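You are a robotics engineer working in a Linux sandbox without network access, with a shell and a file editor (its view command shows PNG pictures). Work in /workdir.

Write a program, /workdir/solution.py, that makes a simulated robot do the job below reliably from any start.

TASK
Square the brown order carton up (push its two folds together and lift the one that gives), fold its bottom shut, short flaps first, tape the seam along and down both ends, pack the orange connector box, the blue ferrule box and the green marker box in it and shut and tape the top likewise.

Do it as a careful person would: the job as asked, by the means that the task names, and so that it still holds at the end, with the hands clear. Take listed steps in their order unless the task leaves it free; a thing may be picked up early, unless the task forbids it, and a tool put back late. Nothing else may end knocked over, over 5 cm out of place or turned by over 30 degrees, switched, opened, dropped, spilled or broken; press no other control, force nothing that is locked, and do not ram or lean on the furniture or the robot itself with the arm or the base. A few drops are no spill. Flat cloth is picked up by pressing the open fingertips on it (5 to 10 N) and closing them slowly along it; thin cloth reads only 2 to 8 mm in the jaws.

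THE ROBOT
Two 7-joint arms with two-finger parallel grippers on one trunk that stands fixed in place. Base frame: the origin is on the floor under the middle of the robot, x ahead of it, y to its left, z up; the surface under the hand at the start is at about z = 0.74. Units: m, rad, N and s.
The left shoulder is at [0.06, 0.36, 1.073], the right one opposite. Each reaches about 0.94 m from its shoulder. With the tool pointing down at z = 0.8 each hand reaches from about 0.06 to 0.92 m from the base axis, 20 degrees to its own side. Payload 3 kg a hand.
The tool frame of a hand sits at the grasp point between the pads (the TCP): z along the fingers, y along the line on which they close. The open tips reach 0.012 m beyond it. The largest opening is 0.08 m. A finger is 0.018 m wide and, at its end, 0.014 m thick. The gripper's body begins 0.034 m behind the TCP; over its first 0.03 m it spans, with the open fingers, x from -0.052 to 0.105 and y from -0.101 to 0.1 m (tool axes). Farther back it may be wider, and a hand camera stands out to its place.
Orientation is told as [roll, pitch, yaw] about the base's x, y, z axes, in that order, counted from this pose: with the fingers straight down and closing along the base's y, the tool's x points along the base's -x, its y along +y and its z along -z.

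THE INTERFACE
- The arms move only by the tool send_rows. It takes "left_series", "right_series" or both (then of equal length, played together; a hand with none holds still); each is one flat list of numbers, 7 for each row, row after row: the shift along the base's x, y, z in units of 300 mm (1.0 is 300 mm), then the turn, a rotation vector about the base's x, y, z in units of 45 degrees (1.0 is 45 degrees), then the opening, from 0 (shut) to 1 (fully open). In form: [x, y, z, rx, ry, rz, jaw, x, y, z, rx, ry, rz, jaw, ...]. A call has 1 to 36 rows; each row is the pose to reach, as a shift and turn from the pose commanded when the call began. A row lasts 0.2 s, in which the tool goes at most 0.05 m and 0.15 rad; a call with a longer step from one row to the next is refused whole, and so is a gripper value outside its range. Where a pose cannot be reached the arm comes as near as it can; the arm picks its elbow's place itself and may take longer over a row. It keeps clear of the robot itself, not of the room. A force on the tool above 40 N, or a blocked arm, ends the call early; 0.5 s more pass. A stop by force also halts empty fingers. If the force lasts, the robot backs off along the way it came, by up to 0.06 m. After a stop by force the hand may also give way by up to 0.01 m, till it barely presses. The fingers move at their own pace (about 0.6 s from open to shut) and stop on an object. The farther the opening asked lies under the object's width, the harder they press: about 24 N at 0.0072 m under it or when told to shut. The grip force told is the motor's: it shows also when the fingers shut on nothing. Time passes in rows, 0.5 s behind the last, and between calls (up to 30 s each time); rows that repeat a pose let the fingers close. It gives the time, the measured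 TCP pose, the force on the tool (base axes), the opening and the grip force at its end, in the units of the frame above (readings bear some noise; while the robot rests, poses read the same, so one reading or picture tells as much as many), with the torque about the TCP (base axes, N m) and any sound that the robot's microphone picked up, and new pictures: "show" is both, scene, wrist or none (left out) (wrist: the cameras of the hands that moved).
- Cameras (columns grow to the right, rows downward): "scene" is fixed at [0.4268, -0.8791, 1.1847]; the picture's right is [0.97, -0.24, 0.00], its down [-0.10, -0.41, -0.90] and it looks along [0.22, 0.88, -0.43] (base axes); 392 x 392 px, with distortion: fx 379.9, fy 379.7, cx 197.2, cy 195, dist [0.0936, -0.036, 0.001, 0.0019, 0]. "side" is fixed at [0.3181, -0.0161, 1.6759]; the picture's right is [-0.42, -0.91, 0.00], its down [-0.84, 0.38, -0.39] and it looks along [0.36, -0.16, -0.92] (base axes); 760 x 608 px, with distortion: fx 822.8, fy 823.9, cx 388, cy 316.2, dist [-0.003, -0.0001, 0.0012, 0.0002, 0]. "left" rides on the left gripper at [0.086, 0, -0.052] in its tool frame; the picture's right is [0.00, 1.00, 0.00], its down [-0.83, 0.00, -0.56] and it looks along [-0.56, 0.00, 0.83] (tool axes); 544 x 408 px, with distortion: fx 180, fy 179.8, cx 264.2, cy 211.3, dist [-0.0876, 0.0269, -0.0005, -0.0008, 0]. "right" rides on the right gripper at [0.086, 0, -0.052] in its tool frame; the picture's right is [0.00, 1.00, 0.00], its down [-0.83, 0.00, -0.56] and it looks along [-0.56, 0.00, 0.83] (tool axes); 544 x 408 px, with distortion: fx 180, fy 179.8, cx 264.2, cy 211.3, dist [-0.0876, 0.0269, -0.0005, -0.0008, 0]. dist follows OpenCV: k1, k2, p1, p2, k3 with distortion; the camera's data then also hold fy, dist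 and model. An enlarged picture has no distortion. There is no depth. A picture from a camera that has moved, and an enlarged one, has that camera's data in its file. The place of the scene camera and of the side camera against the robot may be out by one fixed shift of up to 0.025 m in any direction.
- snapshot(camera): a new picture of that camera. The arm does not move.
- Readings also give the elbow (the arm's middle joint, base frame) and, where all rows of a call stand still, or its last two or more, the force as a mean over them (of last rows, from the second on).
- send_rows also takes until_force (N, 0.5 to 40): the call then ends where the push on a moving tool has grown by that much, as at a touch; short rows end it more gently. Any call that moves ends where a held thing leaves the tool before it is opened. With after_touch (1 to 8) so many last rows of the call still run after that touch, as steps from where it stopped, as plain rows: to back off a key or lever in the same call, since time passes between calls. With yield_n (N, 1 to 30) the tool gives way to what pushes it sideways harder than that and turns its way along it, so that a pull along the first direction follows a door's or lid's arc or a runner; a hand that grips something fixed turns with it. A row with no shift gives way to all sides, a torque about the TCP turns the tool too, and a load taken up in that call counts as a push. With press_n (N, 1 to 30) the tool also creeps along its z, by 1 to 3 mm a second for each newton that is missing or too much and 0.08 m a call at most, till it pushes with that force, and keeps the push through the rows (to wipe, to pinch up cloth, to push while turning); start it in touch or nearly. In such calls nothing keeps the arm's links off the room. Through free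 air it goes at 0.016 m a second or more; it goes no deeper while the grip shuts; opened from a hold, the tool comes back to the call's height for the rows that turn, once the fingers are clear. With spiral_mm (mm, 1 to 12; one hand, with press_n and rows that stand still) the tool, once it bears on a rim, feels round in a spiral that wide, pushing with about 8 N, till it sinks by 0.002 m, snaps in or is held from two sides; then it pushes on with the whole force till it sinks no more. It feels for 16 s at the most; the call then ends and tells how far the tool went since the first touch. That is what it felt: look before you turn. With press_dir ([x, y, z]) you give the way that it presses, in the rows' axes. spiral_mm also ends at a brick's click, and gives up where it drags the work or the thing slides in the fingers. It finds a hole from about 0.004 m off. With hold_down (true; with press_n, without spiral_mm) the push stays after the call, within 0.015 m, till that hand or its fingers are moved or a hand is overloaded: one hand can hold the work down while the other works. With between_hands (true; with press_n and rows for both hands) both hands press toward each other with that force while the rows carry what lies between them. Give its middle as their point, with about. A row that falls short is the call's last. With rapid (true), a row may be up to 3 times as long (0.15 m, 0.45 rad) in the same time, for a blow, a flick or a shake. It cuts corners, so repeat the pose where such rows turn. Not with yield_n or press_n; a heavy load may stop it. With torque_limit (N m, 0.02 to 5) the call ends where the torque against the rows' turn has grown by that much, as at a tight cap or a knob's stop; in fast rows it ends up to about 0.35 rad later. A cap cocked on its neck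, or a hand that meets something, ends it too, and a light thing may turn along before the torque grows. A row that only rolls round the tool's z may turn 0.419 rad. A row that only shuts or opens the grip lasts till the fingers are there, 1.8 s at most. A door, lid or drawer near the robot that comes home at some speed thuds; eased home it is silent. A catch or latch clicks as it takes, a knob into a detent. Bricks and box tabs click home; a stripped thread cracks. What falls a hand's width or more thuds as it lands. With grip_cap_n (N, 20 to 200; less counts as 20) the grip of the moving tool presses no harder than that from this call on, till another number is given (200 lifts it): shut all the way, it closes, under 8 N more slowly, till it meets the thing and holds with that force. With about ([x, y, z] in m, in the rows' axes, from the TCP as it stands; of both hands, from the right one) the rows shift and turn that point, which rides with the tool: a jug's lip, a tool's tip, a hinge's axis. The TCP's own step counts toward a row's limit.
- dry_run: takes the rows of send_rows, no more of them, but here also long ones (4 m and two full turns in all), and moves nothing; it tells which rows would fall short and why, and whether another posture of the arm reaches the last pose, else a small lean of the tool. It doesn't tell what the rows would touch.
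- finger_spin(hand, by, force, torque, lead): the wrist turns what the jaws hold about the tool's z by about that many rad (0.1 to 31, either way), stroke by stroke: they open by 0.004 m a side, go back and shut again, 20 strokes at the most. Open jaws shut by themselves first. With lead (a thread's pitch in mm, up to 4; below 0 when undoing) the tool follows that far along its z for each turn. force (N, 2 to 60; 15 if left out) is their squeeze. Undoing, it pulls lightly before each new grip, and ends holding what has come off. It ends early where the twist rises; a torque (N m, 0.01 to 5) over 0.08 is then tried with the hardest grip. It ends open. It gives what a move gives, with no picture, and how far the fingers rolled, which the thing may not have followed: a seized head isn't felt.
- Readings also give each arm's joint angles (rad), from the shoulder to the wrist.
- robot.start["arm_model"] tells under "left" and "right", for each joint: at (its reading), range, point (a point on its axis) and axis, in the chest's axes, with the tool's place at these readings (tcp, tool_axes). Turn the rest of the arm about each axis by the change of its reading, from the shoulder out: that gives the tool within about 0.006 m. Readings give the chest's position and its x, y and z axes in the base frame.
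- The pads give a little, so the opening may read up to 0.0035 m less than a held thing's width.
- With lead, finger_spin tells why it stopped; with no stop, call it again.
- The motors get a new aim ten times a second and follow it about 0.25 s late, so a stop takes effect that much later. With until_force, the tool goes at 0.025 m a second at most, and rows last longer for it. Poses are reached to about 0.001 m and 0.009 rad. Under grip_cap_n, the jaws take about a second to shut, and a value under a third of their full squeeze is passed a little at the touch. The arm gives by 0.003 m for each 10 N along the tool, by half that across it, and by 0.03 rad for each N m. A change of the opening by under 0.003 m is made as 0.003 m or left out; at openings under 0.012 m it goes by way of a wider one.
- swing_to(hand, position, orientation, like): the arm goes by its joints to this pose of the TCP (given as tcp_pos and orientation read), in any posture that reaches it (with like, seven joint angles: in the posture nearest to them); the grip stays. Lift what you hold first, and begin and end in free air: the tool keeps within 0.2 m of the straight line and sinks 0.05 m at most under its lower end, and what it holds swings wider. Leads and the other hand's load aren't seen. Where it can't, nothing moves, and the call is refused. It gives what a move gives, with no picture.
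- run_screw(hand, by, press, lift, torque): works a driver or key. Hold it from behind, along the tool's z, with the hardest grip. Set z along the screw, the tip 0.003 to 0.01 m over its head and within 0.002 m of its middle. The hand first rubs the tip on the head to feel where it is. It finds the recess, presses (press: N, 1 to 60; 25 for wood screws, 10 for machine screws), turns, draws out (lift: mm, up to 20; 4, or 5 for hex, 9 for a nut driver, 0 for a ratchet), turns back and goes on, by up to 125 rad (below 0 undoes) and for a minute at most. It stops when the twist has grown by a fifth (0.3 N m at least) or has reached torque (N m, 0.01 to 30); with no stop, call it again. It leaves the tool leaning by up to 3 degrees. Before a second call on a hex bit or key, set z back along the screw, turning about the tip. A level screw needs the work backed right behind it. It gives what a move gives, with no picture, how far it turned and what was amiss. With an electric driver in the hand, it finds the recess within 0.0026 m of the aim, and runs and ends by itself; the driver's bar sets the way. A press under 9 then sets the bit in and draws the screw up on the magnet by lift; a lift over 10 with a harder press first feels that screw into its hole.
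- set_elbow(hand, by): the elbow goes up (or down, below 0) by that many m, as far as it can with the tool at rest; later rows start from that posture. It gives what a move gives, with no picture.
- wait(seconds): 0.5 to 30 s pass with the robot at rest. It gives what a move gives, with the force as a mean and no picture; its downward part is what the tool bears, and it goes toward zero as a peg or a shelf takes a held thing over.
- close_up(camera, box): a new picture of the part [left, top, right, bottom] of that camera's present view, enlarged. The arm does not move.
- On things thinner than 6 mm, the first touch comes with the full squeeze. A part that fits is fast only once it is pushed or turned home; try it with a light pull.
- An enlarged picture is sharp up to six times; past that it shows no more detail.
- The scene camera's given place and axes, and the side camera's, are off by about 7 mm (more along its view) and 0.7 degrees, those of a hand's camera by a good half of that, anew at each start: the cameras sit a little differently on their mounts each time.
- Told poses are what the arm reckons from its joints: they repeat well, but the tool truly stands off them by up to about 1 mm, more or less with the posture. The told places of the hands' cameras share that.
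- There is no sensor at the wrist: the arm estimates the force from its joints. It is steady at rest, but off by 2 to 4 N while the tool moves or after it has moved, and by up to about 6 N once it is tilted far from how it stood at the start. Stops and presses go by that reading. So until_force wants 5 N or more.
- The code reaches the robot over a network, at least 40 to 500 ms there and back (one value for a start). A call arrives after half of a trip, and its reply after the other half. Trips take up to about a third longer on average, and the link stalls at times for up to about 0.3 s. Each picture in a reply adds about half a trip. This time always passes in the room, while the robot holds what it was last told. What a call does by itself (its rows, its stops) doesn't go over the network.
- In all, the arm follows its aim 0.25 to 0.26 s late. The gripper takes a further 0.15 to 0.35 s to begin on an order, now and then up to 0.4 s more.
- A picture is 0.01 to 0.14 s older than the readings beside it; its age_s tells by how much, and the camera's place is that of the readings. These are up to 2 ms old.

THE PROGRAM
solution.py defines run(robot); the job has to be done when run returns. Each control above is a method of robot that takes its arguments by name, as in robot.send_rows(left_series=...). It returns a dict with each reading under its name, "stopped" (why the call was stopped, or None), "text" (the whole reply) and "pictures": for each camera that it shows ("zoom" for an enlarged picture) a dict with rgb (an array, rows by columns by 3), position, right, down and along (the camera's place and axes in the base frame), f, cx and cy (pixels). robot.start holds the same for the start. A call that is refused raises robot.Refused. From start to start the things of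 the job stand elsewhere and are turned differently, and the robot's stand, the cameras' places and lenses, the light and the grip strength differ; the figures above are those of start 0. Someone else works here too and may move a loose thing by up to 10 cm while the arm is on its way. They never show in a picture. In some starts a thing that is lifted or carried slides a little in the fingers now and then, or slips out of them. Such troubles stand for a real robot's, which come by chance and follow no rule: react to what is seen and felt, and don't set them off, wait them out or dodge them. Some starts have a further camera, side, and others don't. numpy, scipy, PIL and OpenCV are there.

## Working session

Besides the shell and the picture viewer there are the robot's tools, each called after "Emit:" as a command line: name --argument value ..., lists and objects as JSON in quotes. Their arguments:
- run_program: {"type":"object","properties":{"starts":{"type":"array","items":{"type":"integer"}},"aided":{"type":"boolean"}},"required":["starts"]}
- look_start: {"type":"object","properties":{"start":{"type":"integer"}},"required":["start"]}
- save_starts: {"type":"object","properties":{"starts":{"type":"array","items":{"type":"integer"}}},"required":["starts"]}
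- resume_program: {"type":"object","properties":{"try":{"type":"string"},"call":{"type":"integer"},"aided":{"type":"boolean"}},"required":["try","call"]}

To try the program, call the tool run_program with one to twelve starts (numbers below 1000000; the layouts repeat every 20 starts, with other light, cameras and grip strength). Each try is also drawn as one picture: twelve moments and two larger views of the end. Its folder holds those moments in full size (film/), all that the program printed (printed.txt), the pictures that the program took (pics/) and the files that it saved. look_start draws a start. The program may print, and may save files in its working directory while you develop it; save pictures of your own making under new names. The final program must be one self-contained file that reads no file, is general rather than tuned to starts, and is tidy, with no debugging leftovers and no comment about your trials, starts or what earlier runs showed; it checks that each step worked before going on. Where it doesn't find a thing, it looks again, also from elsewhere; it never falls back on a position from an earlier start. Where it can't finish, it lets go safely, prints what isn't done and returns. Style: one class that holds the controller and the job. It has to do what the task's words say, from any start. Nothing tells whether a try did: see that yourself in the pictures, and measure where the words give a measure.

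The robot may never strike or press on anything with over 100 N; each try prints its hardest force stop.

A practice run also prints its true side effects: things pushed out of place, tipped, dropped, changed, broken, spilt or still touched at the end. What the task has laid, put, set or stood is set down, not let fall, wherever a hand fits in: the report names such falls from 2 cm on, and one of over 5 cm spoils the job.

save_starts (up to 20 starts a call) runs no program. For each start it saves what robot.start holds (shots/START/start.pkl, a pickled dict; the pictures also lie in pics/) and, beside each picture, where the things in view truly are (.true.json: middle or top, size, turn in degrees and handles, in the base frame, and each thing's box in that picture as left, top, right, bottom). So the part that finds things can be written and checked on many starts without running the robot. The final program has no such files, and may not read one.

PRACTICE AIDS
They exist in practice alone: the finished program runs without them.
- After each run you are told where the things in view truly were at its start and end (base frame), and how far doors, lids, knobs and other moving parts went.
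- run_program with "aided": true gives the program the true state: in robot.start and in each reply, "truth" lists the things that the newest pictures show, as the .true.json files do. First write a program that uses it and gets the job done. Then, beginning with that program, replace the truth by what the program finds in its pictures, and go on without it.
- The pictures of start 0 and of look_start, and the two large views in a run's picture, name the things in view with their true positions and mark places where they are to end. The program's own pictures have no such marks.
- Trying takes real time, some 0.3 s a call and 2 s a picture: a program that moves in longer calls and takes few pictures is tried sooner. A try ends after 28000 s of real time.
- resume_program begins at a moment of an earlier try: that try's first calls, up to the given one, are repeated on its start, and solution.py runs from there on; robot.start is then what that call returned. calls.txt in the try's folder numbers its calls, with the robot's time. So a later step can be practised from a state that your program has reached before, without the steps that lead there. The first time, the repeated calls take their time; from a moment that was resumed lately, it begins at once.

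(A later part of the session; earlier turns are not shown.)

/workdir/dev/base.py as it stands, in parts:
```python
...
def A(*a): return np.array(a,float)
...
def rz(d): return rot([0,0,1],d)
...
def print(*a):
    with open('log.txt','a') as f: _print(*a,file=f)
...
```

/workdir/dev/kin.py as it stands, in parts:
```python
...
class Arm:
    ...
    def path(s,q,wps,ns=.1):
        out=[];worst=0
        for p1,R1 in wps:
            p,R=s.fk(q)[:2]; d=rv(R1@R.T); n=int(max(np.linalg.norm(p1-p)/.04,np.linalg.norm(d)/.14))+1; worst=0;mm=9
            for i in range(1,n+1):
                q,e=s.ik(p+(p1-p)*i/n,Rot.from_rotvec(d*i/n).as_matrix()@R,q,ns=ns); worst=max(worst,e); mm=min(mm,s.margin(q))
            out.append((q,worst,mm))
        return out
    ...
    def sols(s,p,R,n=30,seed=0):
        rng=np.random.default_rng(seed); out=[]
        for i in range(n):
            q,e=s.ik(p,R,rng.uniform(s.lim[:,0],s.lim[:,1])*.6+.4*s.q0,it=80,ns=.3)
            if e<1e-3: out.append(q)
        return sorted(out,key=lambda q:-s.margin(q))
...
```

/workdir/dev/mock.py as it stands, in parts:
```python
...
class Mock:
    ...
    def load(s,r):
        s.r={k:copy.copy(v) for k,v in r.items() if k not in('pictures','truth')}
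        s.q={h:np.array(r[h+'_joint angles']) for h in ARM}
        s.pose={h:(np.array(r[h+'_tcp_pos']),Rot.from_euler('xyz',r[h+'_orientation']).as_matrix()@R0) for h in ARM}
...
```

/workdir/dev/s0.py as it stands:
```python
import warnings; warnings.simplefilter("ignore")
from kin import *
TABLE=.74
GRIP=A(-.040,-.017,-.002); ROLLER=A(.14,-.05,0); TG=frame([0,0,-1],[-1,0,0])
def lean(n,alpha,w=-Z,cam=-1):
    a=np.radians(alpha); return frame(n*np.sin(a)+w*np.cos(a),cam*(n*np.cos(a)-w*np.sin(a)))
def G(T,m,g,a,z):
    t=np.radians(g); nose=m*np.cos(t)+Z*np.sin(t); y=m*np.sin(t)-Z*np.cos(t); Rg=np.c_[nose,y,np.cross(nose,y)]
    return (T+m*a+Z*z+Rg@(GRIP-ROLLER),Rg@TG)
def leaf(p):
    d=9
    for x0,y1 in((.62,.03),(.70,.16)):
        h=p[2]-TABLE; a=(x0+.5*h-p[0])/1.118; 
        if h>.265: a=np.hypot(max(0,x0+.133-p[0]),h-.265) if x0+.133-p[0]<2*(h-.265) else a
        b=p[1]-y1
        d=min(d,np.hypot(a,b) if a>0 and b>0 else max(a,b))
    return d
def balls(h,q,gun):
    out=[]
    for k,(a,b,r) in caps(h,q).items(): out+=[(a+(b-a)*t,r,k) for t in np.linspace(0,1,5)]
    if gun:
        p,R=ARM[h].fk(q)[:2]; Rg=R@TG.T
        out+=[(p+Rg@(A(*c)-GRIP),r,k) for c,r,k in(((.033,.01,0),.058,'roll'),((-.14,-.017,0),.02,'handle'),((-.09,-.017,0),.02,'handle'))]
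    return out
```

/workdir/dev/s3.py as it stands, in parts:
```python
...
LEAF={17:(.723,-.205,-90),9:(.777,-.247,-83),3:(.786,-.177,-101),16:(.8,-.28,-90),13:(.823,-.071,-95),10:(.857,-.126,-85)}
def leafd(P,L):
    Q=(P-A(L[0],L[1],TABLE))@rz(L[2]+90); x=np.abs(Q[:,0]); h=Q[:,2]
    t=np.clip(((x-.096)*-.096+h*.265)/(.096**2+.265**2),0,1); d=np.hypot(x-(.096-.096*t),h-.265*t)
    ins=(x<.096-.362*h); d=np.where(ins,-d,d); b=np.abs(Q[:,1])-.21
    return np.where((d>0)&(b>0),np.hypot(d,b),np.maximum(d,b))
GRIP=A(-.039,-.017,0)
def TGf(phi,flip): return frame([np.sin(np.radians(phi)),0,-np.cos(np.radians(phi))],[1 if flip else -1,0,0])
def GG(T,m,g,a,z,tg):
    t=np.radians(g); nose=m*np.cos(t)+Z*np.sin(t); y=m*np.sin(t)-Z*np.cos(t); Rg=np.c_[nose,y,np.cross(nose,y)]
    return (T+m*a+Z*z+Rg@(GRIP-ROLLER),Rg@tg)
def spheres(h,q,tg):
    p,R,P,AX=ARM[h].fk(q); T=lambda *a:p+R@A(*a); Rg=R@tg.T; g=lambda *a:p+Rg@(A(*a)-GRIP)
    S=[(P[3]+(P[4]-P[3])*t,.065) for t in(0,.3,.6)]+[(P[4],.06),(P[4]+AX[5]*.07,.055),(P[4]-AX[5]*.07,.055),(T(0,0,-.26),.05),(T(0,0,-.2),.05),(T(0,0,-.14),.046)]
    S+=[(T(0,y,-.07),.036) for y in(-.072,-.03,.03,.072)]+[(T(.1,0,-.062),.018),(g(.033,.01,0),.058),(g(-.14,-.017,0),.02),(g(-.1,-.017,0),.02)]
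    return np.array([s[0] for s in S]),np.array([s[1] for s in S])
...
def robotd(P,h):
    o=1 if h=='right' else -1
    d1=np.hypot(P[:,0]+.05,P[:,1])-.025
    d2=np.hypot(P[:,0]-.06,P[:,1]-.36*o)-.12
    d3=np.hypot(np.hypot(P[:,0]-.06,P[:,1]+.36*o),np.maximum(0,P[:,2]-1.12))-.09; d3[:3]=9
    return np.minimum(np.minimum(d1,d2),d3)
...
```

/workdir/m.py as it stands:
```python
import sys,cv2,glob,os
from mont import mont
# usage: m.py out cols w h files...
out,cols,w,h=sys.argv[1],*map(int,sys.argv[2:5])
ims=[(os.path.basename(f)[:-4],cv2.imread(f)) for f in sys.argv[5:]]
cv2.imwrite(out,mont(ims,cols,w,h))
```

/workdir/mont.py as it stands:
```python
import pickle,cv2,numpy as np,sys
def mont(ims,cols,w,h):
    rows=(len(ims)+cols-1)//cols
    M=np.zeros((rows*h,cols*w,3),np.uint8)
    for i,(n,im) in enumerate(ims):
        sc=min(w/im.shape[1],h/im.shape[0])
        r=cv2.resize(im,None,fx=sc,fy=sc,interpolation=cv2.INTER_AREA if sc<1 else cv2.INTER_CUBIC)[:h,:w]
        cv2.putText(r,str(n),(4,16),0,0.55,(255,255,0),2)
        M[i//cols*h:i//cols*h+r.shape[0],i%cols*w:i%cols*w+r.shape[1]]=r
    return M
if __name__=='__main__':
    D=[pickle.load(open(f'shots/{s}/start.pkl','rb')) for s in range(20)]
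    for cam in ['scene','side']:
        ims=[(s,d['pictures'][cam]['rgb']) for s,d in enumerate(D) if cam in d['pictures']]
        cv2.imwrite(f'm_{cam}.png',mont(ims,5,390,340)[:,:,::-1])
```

View /workdir/v.png

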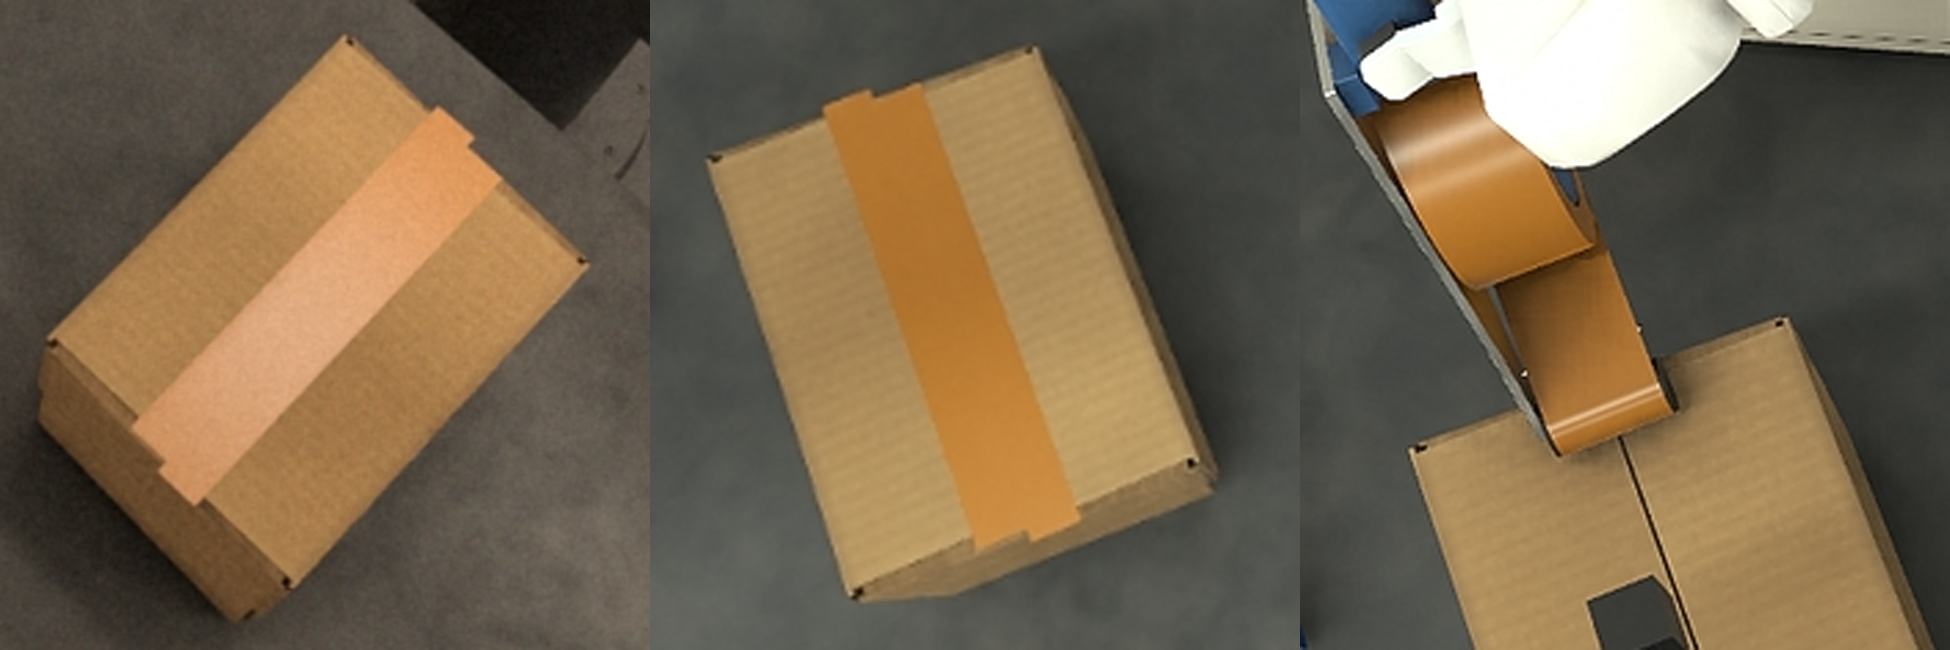

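```bash
cd /workdir/dev; cat > s5.py <<'E'
from s3 import *
import s3
s3.GRIP=GRIP=A(-.042,-.017,0)
def phase(a):
    h,psi,cx,cy,phi,which=a
    m=rz(psi)@A(0,1,0); tg=TGf(phi,0); worst=None
    for top in(.108,.184):
        T=A(cx,cy,TABLE+top)
        ks=((-80,0,.012),(-75,-.11,.015),(-42,-.13,0),(-40,-.135,-.05),(-40,-.12,-.05)) if which==1 else((-80,0,.012),(-85,.1,.012),(-130,.127,.01),(-160,.127,-.005),(-160,.12,-.05),(-128,.125,-.05))
        way=[GG(T,m,*k,tg) for k in ks]; best=None; seen=[]
        for q in ARM[h].sols(*way[0],n=6):
            if any(np.abs(q-o).max()<.7 for o in seen) or abs(q[1])>1.4 or abs(q[2])>1.6: continue
            seen.append(q); out=ARM[h].path(q,way,ns=.15)
            S=[spheres(h,o[0],tg) for o in out]; P=np.vstack([s[0] for s in S]); r=np.concatenate([s[1] for s in S])
            rb=min((robotd(s[0],h)-s[1]).min() for s in S); el=min(ARM[h].fk(o[0])[2][3][2] for o in out)
            mg=min(o[2] for o in out)-10*max(0,max(o[1] for o in out)-4e-4)
            sc=min(mg,rb*5,(el-1.0))
            if best is None or sc>best[0]: best=(sc,mg,rb,min((leafd(P,L)-r).min() for L in LEAF.values()))
        if best is None: return a,None
        worst=best if worst is None else tuple(map(min,worst,best))
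    return a,worst
if __name__=='__main__':
    h=sys.argv[1]; phi=float(sys.argv[2]); xs=eval(sys.argv[4]); ys=eval(sys.argv[5])
    for psi in eval(sys.argv[3]):
        with mp.Pool(2) as p: res=dict(p.map(phase,[(h,psi,x,y,phi,w) for w in(1,2) for x in xs for y in ys]))
        print('psi',psi,' (score*100/leaf cm)  y=',ys)
        for x in xs: print('  x %.2f '%x+' || '.join(' '.join('%4.0f/%-3.0f'%(r[0]*100,r[3]*100) if r else '   -    ' for r in(res[h,psi,x,y,phi,w] for y in ys)) for w in(1,2)))
E
time python s5.py right 0 "(-15,0,20,45,90)" "(.40,.46,.52,.58)" "(-.16,-.08,0,.08,.16,.24)"
```

```text
psi -15  (score*100/leaf cm)  y= (-0.16, -0.08, 0, 0.08, 0.16, 0.24)
  x 0.40    -     -104/22   -93/23   -23/24    15/24   -17/24  ||    -       -7/18    -4/22   -58/24   -83/26  -138/29 
  x 0.46  -80/17     -        0/19     2/19    22/19     3/19  ||    9/10     -       12/17   -42/19   -87/20  -155/24 
  x 0.52  -11/13     0/13     4/13    18/13    31/13    27/13  ||   21/5     15/8      9/11   -35/13  -110/15  -159/19 
  x 0.58   -1/7      6/7     16/7     27/7     31/7     27/7   ||   19/-0    13/3    -58/6    -47/8   -117/10  -208/15 
psi 0  (score*100/leaf cm)  y= (-0.16, -0.08, 0, 0.08, 0.16, 0.24)
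  x 0.40    -      -63/17   -19/18     1/18    12/18    15/18  ||    -      -16/22   -31/23   -45/23   -45/24  -114/27 
  x 0.46    -      -18/13     1/13     8/13    21/13    31/13  ||    -        4/17    -6/17   -15/17   -28/18  -127/22 
  x 0.52 -103/7    -47/7      0/7     19/7     34/7     31/7   ||   21/10     8/11    15/12     7/12   -36/13  -117/18 
  x 0.58 -109/1    -51/1      0/1     10/1     27/1     30/1   ||   15/4     19/6     14/6    -58/6    -74/8   -135/14 
psi 20  (score*100/leaf cm)  y= (-0.16, -0.08, 0, 0.08, 0.16, 0.24)
  x 0.40    -        -        -      -36/10    -2/10     8/10  ||    -        -        -      -43/20   -75/22   -74/25 
  x 0.46    -        -     -101/4    -50/4     -3/4      1/4   ||    -        -        9/15   -28/15   -55/16   -54/20 
  x 0.52    -        -        -      -53/-1   -20/-1     0/-1  ||    -        -        -       -8/9    -25/11   -28/16 
  x 0.58    -        -        -      -64/-7   -76/-7     0/-6  ||    -        -        -       12/3      4/7    -41/13 
psi 45  (score*100/leaf cm)  y= (-0.16, -0.08, 0, 0.08, 0.16, 0.24)
  x 0.40    -        -        -        -        -     -109/2   ||    -        -        -        -        -      -62/24 
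  x 0.46   18/-4     -        -        -        -        -     ||  -63/12     -        -        -        -        -    
  x 0.52   24/-10    -        -        -        -        -     ||  -97/6      -        -        -        -        -    
  x 0.58   21/-11   20/-11    -        -        -        -     || -102/1    -74/1      -        -        -        -    
psi 90  (score*100/leaf cm)  y= (-0.16, -0.08, 0, 0.08, 0.16, 0.24)
  x 0.40   20/-9    19/-9    17/-9    15/-6    15/-6     9/-6  || -124/15   -44/15   -13/15     0/15    -1/17   -13/20 
  x 0.46   15/-11   15/-11   13/-9    11/-8     7/-9   -25/-7  || -102/9    -13/9      0/9      1/9      4/12    -9/15 
  x 0.52    9/-12    8/-10    6/-9    -4/-9   -49/-8   -88/-8  ||  -68/3     -4/3      0/3     10/3     13/7      2/9  
  x 0.58  -52/-11  -45/-11  -57/-9   -71/-8   -76/-9  -115/-7  ||  -18/-2     0/-2     6/-2    26/-2    23/3     19/3  
real	0m24.031s
user	0m45.519s
sys	0m0.107s
```

```bash
cd /workdir/dev; sed -i 's/else((-80,0,.012),(-85,.1,.012),(-130,.127,.01),(-160,.127,-.005),(-160,.12,-.05),(-128,.125,-.05))/else((-80,0,.012),(-85,.1,.012),(-130,.127,.01),(-166,.127,-.005),(-166,.118,-.056),(-128,.125,-.056))/; s/ks=((-80,0,.012),(-75,-.11,.015),(-42,-.13,0),(-40,-.135,-.05),(-40,-.12,-.05))/ks=((-80,0,.012),(-80,-.105,.012),(-80,-.105,.04))/' s5.py; time python s5.py right 0 "(95,105,115,125,135)" "(.44,.47,.50,.53)" "(.04,.09,.14,.19,.24)"
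```

```text
psi 95  (score*100/leaf cm)  y= (0.04, 0.09, 0.14, 0.19, 0.24)
  x 0.44   28/1     26/2     28/5     26/5     23/5   ||    0/10     6/11    15/12     4/14     7/14 
  x 0.47   26/-2    25/0     23/2     24/2     21/2   ||    0/8      8/8      1/10     5/12     8/12 
  x 0.50   25/-1    23/-1    21/-1    19/-1    19/-1  ||    0/5      8/5     27/8     12/9     11/9  
  x 0.53   23/-2    21/-2    19/-2    17/-2    14/-2  ||    1/2     21/3     25/6     23/6     17/6  
psi 105  (score*100/leaf cm)  y= (0.04, 0.09, 0.14, 0.19, 0.24)
  x 0.44   26/1     24/1     24/1     19/1     19/2   ||   -2/10     0/10     5/10    25/10    22/10 
  x 0.47   24/-1    22/-1    21/-1    19/-1    16/-0  ||   -4/7      1/8     18/8     27/8     26/8  
  x 0.50   22/-2    20/-2    18/-2    15/-2    11/-1  ||    0/4     12/5     23/5     24/5     24/5  
  x 0.53   19/-2    17/-2    15/-2    11/-1    -3/-1  ||    4/1     18/2     23/2     21/2     21/2  
psi 115  (score*100/leaf cm)  y= (0.04, 0.09, 0.14, 0.19, 0.24)
  x 0.44   23/-2    21/-2    18/-2    17/-1    12/3   ||  -22/7      0/7      5/7     23/7     23/7  
  x 0.47   21/-2    19/-2    17/-2    13/-1     5/2   ||    0/4      7/4     17/4     21/4     23/4  
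  x 0.50   18/-2    16/-2    13/-2     6/0    -14/1   ||    9/1     14/1     23/1     21/1     20/2  
  x 0.53   15/-2    12/-2     6/-3   -16/-1   -28/-0  ||   18/-1    22/-1    21/-1    18/-1    17/-0 
psi 125  (score*100/leaf cm)  y= (0.04, 0.09, 0.14, 0.19, 0.24)
  x 0.44   20/-2    17/-2    14/-2    10/2     -3/5   ||    9/4      7/4     16/4     21/4     20/5  
  x 0.47   17/-2    15/-2    11/-0     1/1    -26/3   ||   18/1     17/1     21/1     19/1     19/3  
  x 0.50   14/-2    11/-1     4/-2   -17/-1   -21/2   ||   23/-1    22/-1    19/-1    17/-1    16/2  
  x 0.53   10/-4     2/-4   -16/-2   -44/-2   -58/2   ||   21/-2    20/-2    17/-2    15/-2    11/2  
psi 135  (score*100/leaf cm)  y= (0.04, 0.09, 0.14, 0.19, 0.24)
  x 0.44   16/-2    13/-1     9/1     -9/3    -35/6   ||   24/1     22/1     20/1     17/3     18/6  
  x 0.47   14/-2     9/-1    -4/-1   -27/1    -48/5   ||   23/-1    20/-1    18/-1    15/1     15/5  
  x 0.50    8/-4    -3/-3   -25/-2   -47/0    -52/5   ||   20/-2    19/-2    16/-2    13/0      7/3  
  x 0.53   -9/-5   -24/-3   -38/-1   -70/1      -     ||   18/-2    16/-2    13/-0     9/1      -    
real	0m25.513s
user	0m49.722s
sys	0m0.108s
```

```bash
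cd /workdir; python - <<'E'
import json,glob,pickle,numpy as np
S=set()
for n in range(20):
    for f in glob.glob('/workdir/shots/%d/pics/*.true.json'%n):
        for t in json.load(open(f))['things']:
            if 'box' in t['name'] or 'gun' in t['name']: S.add((t['name'],tuple(t['size']),tuple(t['foot_top_z'])))
    s=pickle.load(open('shots/%d/start.pkl'%n,'rb'))
    p=s['pictures']['left']
    print(n,s['left_tcp_pos'],s['right_tcp_pos'],s['chest position'],p['rgb'].shape,round(p['f']),round(p['cx']),round(p['cy']),p.get('dist'),list(s['pictures']))
print(S); print(s.keys(), p.keys()); print(s['arm_model']['left']['range'])
E
python3 m.py v.png 4 480 360 shots/{0,3,9,13,17,19}/pics/000_left.png shots/{0,3,9,13,17,19}/pics/000_right.png
```

```text
0 [0.5503, 0.2135, 1.0261] [0.5049, -0.3471, 0.9773] [-0.0002, -0.0001, 1.0728] (408, 544, 3) 180 264 211 [-0.0876  0.0269 -0.0005 -0.0008  0.    ] ['scene', 'right', 'left', 'side']
1 [0.4073, 0.0531, 1.0808] [0.4581, -0.2962, 1.0741] [-0.0002, -0.0, 1.0729] (408, 544, 3) 180 264 211 [-0.0876  0.0269 -0.0005 -0.0008  0.    ] ['scene', 'right', 'left', 'side']
2 [0.559, 0.1813, 0.9857] [0.4847, -0.2759, 0.9864] [0.0, -0.0001, 1.0729] (408, 544, 3) 180 264 211 [-0.0876  0.0269 -0.0005 -0.0008  0.    ] ['scene', 'right', 'left', 'side']
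3 [0.4641, 0.2929, 1.0669] [0.5908, -0.1911, 1.0783] [0.0, 0.0, 1.0731] (408, 544, 3) 180 264 211 [-0.0876  0.0269 -0.0005 -0.0008  0.    ] ['scene', 'right', 'left', 'side']
4 [0.4788, 0.075, 1.0114] [0.5419, -0.3519, 1.03] [0.0, 0.0, 1.0729] (408, 544, 3) 180 264 211 [-0.0876  0.0269 -0.0005 -0.0008  0.    ] ['scene', 'right', 'left', 'side']
5 [0.5777, 0.2122, 1.0219] [0.6454, -0.2267, 0.9778] [-0.0001, 0.0, 1.0731] (408, 544, 3) 180 264 211 [-0.0876  0.0269 -0.0005 -0.0008  0.    ] ['scene', 'right', 'left', 'side']
6 [0.601, 0.2974, 0.9957] [0.6671, -0.1803, 1.0659] [-0.0001, 0.0, 1.0732] (408, 544, 3) 180 264 211 [-0.0876  0.0269 -0.0005 -0.0008  0.    ] ['scene', 'right', 'left', 'side']
7 [0.6007, 0.2468, 1.0779] [0.4661, -0.2668, 0.9878] [-0.0, 0.0001, 1.073] (408, 544, 3) 180 264 211 [-0.0876  0.0269 -0.0005 -0.0008  0.    ] ['scene', 'right', 'left', 'side']
8 [0.5816, 0.2408, 1.0642] [0.5133, -0.3304, 1.0714] [0.0001, -0.0002, 1.0729] (408, 544, 3) 180 264 211 [-0.0876  0.0269 -0.0005 -0.0008  0.    ] ['scene', 'right', 'left', 'side']
9 [0.4082, 0.0439, 1.0708] [0.5146, -0.3951, 1.0048] [-0.0001, 0.0, 1.073] (408, 544, 3) 180 264 211 [-0.0876  0.0269 -0.0005 -0.0008  0.    ] ['scene', 'right', 'left', 'side']
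10 [0.594, 0.1631, 0.9925] [0.4918, -0.2492, 1.0463] [0.0001, -0.0002, 1.0728] (408, 544, 3) 180 264 211 [-0.0876  0.0269 -0.0005 -0.0008  0.    ] ['scene', 'right', 'left', 'side']
11 [0.5311, 0.1167, 1.0216] [0.5387, -0.324, 1.0708] [-0.0001, 0.0, 1.0731] (408, 544, 3) 180 264 211 [-0.0876  0.0269 -0.0005 -0.0008  0.    ] ['scene', 'right', 'left', 'side']
12 [0.6045, 0.1548, 1.0521] [0.5231, -0.3448, 1.0267] [0.0001, 0.0, 1.073] (408, 544, 3) 180 264 211 [-0.0876  0.0269 -0.0005 -0.0008  0.    ] ['scene', 'right', 'left', 'side']
13 [0.5669, 0.4045, 1.0779] [0.6493, -0.1041, 1.0449] [0.0001, 0.0001, 1.0729] (408, 544, 3) 180 264 211 [-0.0876  0.0269 -0.0005 -0.0008  0.    ] ['scene', 'right', 'left', 'side']
14 [0.6011, 0.1701, 1.0489] [0.4179, -0.3058, 1.0027] [0.0001, 0.0001, 1.073] (408, 544, 3) 180 264 211 [-0.0876  0.0269 -0.0005 -0.0008  0.    ] ['scene', 'right', 'left', 'side']
15 [0.5214, 0.2862, 1.0398] [0.5449, -0.1474, 0.9848] [0.0001, -0.0001, 1.073] (408, 544, 3) 180 264 211 [-0.0876  0.0269 -0.0005 -0.0008  0.    ] ['scene', 'right', 'left', 'side']
16 [0.6619, 0.1871, 1.0815] [0.5206, -0.3553, 0.9925] [-0.0, -0.0001, 1.073] (408, 544, 3) 180 264 211 [-0.0876  0.0269 -0.0005 -0.0008  0.    ] ['scene', 'right', 'left', 'side']
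17 [0.613, 0.2573, 1.0629] [0.481, -0.224, 1.056] [0.0, 0.0001, 1.0731] (408, 544, 3) 180 264 211 [-0.0876  0.0269 -0.0005 -0.0008  0.    ] ['scene', 'right', 'left', 'side']
18 [0.5394, 0.148, 1.0825] [0.4461, -0.3278, 1.0454] [-0.0001, -0.0001, 1.0729] (408, 544, 3) 180 264 211 [-0.0876  0.0269 -0.0005 -0.0008  0.    ] ['scene', 'right', 'left', 'side']
19 [0.429, 0.2929, 1.0343] [0.5089, -0.1077, 1.0621] [-0.0001, -0.0002, 1.0731] (408, 544, 3) 180 264 211 [-0.0876  0.0269 -0.0005 -0.0008  0.    ] ['scene', 'right', 'left', 'side']
{('blue ferrule box', (0.08, 0.05, 0.036), (0.74, 0.776)), ('green marker box', (0.1, 0.048, 0.032), (0.74, 0.772)), ('blue tape gun', (0.307, 0.125, 0.058), (0.74, 0.798)), ('orange connector box', (0.09, 0.052, 0.04), (0.74, 0.78))}
dict_keys(['stopped', 'text', 't', 'left_tcp_pos', 'left_orientation', 'left_contact_force', 'left_moment', 'left_grip_width', 'left_grasp_force', 'left_joint angles', 'left_elbow', 'right_tcp_pos', 'right_orientation', 'right_contact_force', 'right_moment', 'right_grip_width', 'right_grasp_force', 'right_joint angles', 'right_elbow', 'chest position', 'chest axes', 'pictures', 'arm_model']) dict_keys(['position', 'right', 'down', 'along', 'f', 'cx', 'cy', 'fy', 'dist', 'model', 'age_s', 'rgb'])
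[[-2.86234, 2.86234], [-1.72788, 1.72788], [-2.86234, 2.86234], [0.10472, 3.03687], [-2.86234, 2.86234], [-0.57596, 3.12414], [-3.64774, 2.07694]]
```

View /workdir/v.png

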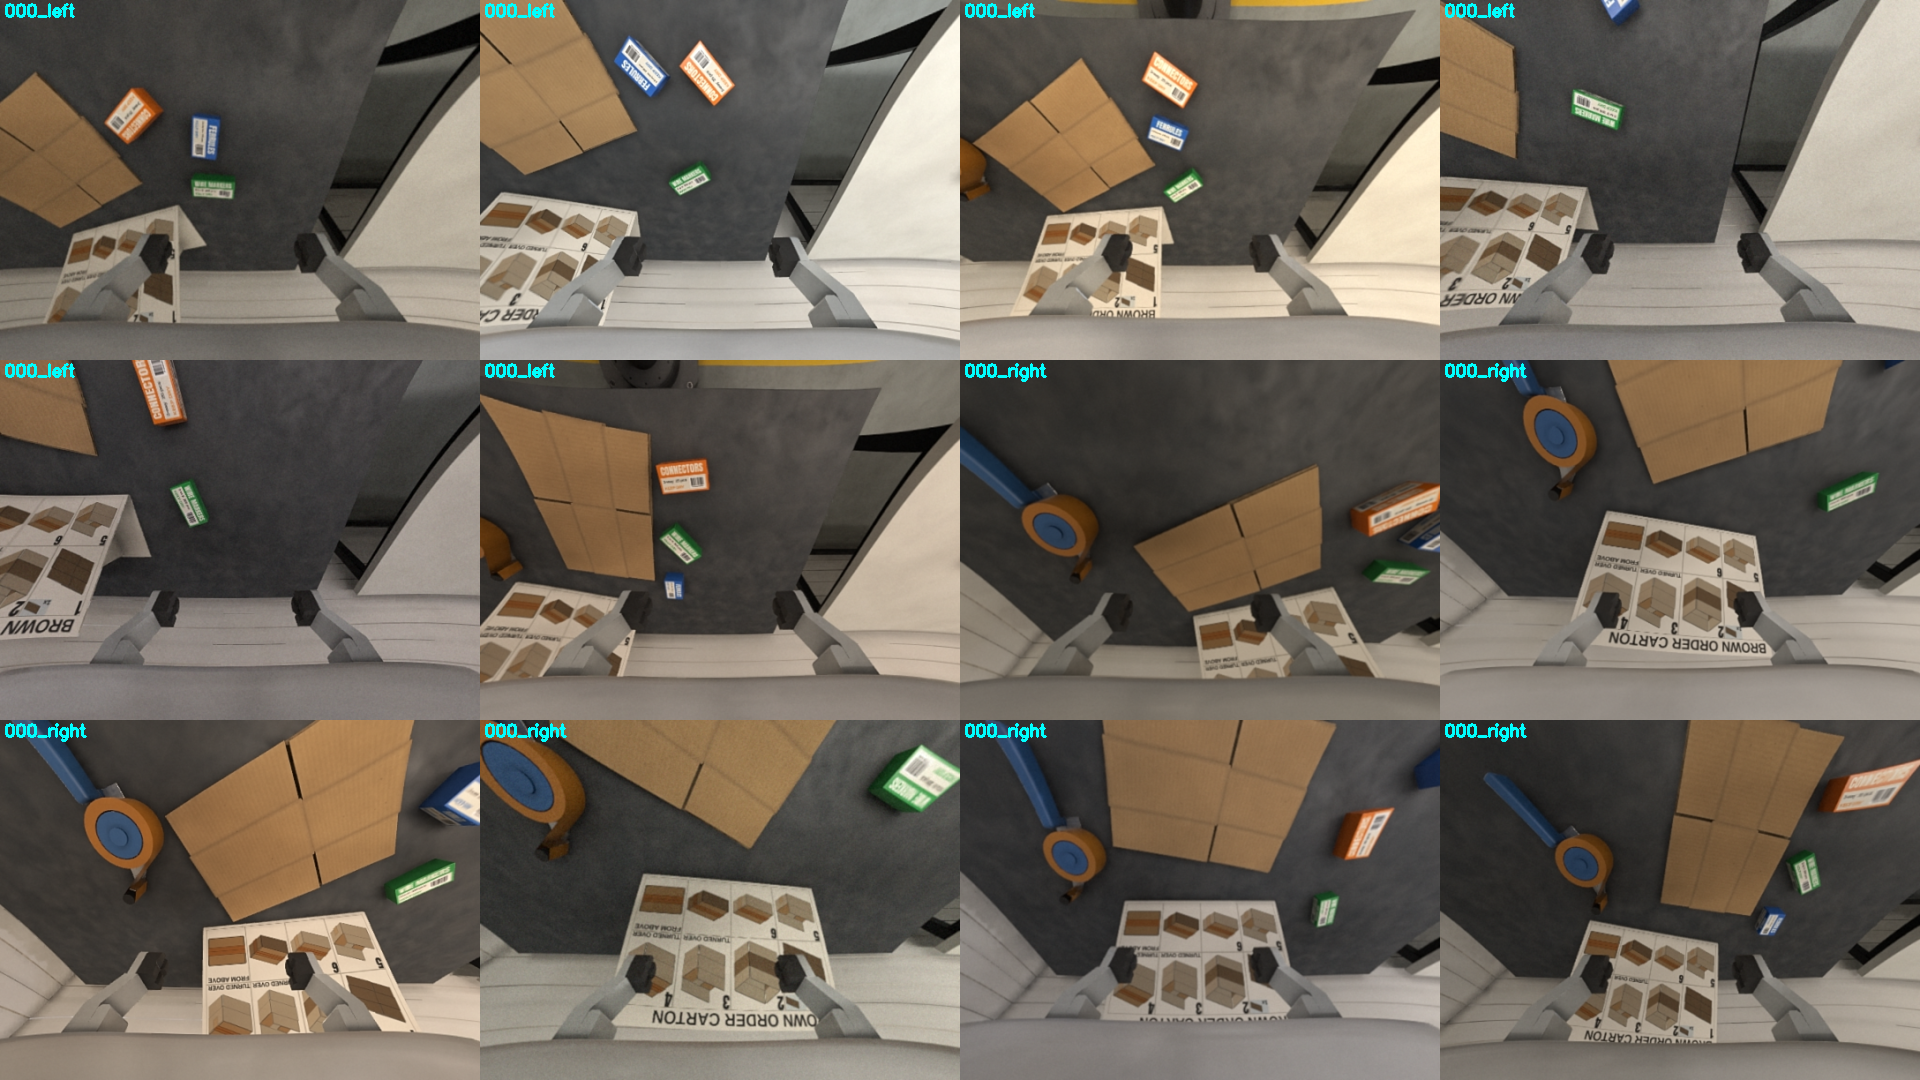

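```bash
cd /workdir; ls; ls dev runs | head -100; cat dev/base.py
```

```text
__pycache__
dev
lg
lgs
m.py
m_scene.png
m_side.png
mk.sh
mont.py
pics
rect.py
runs
shots
solution.py
start0
summ.py
v.png
v2.png
vw
dev:
base.py
e1.py
e2.py
e2_keep.py
g1.py
kin.py
lay.py
mock.py
p1.py
p10.py
p1t.py
p2.py
p3.py
p4.py
p5.py
p6.py
p7.py
p8.py
p9.py
rep.py
replay.py
s0.py
s1.py
s2.py
s3.pkl
s3.py
s4.py
s5.py
slips.py
t1.py
t2.py
t3.py

runs:
002_start16
003_start12
004_start17
005_start15
006_start18
007_start18
008_start18
009_start18
010_start18
011_start18
012_start18
013_start18
014_start18
015_start18
016_start18
017_start12
017_start32
017_start52
018_start12
018_start32
018_start52
019_start12
019_start32
020_start18
021_start18
022_start11
022_start12
022_start15
022_start38
022_start4
022_start6
023_start12
024_start12
025_start12
026_start12
027_start12
028_start12
029_start12
030_start12
031_start12
032_start12
033_start12
034_start32
034_start38
035_start32
035_start38
036_start32
037_start32
038_start38
import numpy as np, cv2, json, pickle, os, time
from scipy.spatial.transform import Rotation as Rot, Slerp
R0=np.diag([-1.,1.,-1.])
Z=np.array([0,0,1.])
def A(*a): return np.array(a,float)
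def rot(ax,deg): return Rot.from_rotvec(np.array(ax,float)/np.linalg.norm(ax)*np.radians(deg)).as_matrix()
def rz(d): return rot([0,0,1],d)
def ry(d): return rot([0,1,0],d)
def rx(d): return rot([1,0,0],d)
def down(yaw=0): return rz(yaw)@R0
def unit(v): v=np.array(v,float); return v/np.linalg.norm(v)
def frame(z,x):
    z=unit(z); x=np.array(x,float); x=unit(x-z*(x@z)); return np.c_[x,np.cross(z,x),z]
def rv(R): return Rot.from_matrix(R).as_rotvec()
np.set_printoptions(precision=4,suppress=True,linewidth=160)
_print=print
def print(*a):
    with open('log.txt','a') as f: _print(*a,file=f)
class Slip(Exception): pass
class Bot:
    def __init__(s,robot):
        s.t0=time.time(); s.strict=True; s.r=robot; s.last=robot.start; s.n=0; s.truth={}
        s.p={};s.R={};s.j={}
        s.take(robot.start)
        for h in('left','right'):
            s.sync(h); s.j[h]=1.0 if s.last[h+'_grip_width']>0.079 and s.last[h+'_grasp_force']<2 else (0. if s.last[h+'_grasp_force']>2 else s.last[h+'_grip_width']/0.08)
    def take(s,r):
        if 'left_tcp_pos' in r: s.last=r
        for t in r.get('truth') or []: s.truth[t['name'].replace('brown order ','')]=dict(t,n=s.n)
        return r
    def pos(s,h): return np.array(s.last[h+'_tcp_pos'])
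    def ori(s,h): return Rot.from_euler('xyz',s.last[h+'_orientation']).as_matrix()@R0
    def F(s,h): return np.array(s.last[h+'_contact_force'])
    def q(s,h): return np.array(s.last[h+'_joint angles'])
    def sync(s,h): s.p[h]=s.pos(h); s.R[h]=s.ori(h)
    def interp(s,h,wps,step,astep):
        out=[];p,R,j=s.p[h],s.R[h],s.j[h]
        for w in wps:
            p1=p if w[0] is None else np.array(w[0],float); R1=R if len(w)<2 or w[1] is None else w[1]; j1=j if len(w)<3 or w[2] is None else w[2]
            d=rv(R1@R.T); n=max(1,int(np.ceil(max(np.linalg.norm(p1-p)/step,np.linalg.norm(d)/astep)-1e-6)))
            if len(w)>3: n=max(n,w[3])
            for i in range(1,n+1): out.append((p+(p1-p)*i/n,Rot.from_rotvec(d*i/n).as_matrix()@R,j1))
            p,R,j=p1,R1,j1
        return out
    def rows(s,rows,**kw):
        n=max(len(v) for v in rows.values())
        rows={h:v+[v[-1]]*(n-len(v)) for h,v in rows.items()}
        i=0
        while i<n:
            k=min(36,n-i)
            while True:
                big=max(np.linalg.norm(rv(v[m][1]@s.R[h].T)) for h,v in rows.items() for m in range(i,i+k))
                if big<2.9 or k==1: break
                k-=1
            a={}
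            for h,v in rows.items():
                a[h+'_series']=[float(x) for (p,R,j) in v[i:i+k] for x in (*((p-s.p[h])/0.3),*(rv(R@s.R[h].T)/(np.pi/4)),j)]
            r=s.take(s.r.send_rows(**a,**kw)); s.n+=1
            for h,v in rows.items(): s.p[h],s.R[h],s.j[h]=v[i+k-1]
            for h in rows:
                if h+' hand out of reach' in r['text']:
                    print('  REACH',[l for l in r['text'].split('\n') if 'out of reach' in l])
                    for g in rows: s.sync(g)
            if r['stopped']:
                print('  stop:',r['stopped'][:90])
                for h in rows: s.sync(h)
                if 'left the tool' in r['stopped']: raise Slip()
                if 'as was asked' not in r['stopped'] and s.strict: s.st('ABORT'); s.snap('scene','abort'); raise RuntimeError('stop')
                return r
            i+=k
        return r
    def go(s,h,*wps,step=0.04,astep=0.14,**kw):
        return s.rows({h:s.interp(h,wps,step,astep)},**kw)
    def go2(s,L,Rr,step=0.04,astep=0.14,**kw):
        return s.rows({'left':s.interp('left',L,step,astep),'right':s.interp('right',Rr,step,astep)},**kw)
    def jaw(s,h,j,**kw): return s.rows({h:[(s.p[h],s.R[h],j)]},**kw)
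    def swing(s,h,p,R,like=None):
        kw={} if like is None else {'like':[float(x) for x in like]}
        r=s.take(s.r.swing_to(hand=h,position=[float(x) for x in p],orientation=[float(x) for x in Rot.from_matrix(R@R0.T).as_euler('xyz')],**kw)); s.n+=1; s.sync(h); return r
    def snap(s,cam,name=None,box=None):
        r=s.take(s.r.snapshot(camera=cam) if box is None else s.r.close_up(camera=cam,box=[int(x) for x in box])); s.n+=1
        p=r['pictures'][cam if box is None else 'zoom']
        if name:
            cv2.imwrite(name+'.png',p['rgb'][:,:,::-1]); pickle.dump((p,dict(s.truth)),open(name+'.pkl','wb'))
        return p
    def st(s,tag,*hs):
        print(tag,'#%d t%.0f/%.0f'%(s.n,s.last['t'],time.time()-s.t0),' | '.join('%s p%s e%s F%s M%s w%.4f g%.0f'%(h[0],s.pos(h),np.round((s.pos(h)-s.p[h])*1000,1),np.round(s.F(h),1),np.round(s.last[h+'_moment'],2),s.last[h+'_grip_width'],s.last[h+'_grasp_force']) for h in hs or('left','right')), [l for l in s.last['text'].split('\n') if not l.startswith(('left_','right_','t:','chest')) and 'joints allow' not in l and 'stop' not in l] or '')
    def angles(s):
        return ' '.join('%s=%.0f'%(''.join(w[0] if w!='back' else 'k' for w in n.split()[1:]),t['now']) for n,t in sorted(s.truth.items()) if 'now' in t)
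def proj(p,X):
    X=np.atleast_2d(X)-p['position']; c=np.c_[X@p['right'],X@p['down'],X@p['along']]
    x,y=c[:,0]/c[:,2],c[:,1]/c[:,2]
    if 'dist' in p:
        k1,k2,p1,p2,k3=p['dist']; r2=x*x+y*y; k=1+k1*r2+k2*r2*r2+k3*r2**3
        x,y=x*k+2*p1*x*y+p2*(r2+2*x*x),y*k+p1*(r2+2*y*y)+2*p2*x*y
    return np.c_[p['f']*x+p['cx'],p.get('fy',p['f'])*y+p['cy']]
def boxfor(p,X,m=5):
    u=proj(p,X); h,w=p['rgb'].shape[:2]
    return [max(0,u[:,0].min()-m),max(0,u[:,1].min()-m),min(w,u[:,0].max()+m),min(h,u[:,1].max()+m)]
def cube(c,r): return np.array(c)+np.array([[a,b,d] for a in(-1,1) for b in(-1,1) for d in(-1,1)])*r
CAM=A(0.086,0,-0.052); CAMDIR=A(-0.56,0,0.83)
def lookpose(target,dirn,dist,up):
    "tool pose such that camera looks along dirn at target; up = rough direction of tool x"
    Rc=frame(dirn,up); T=frame(CAMDIR,[1,0,0]); R=Rc@T.T
    return np.array(target)-unit(dirn)*dist-R@CAM,R
```

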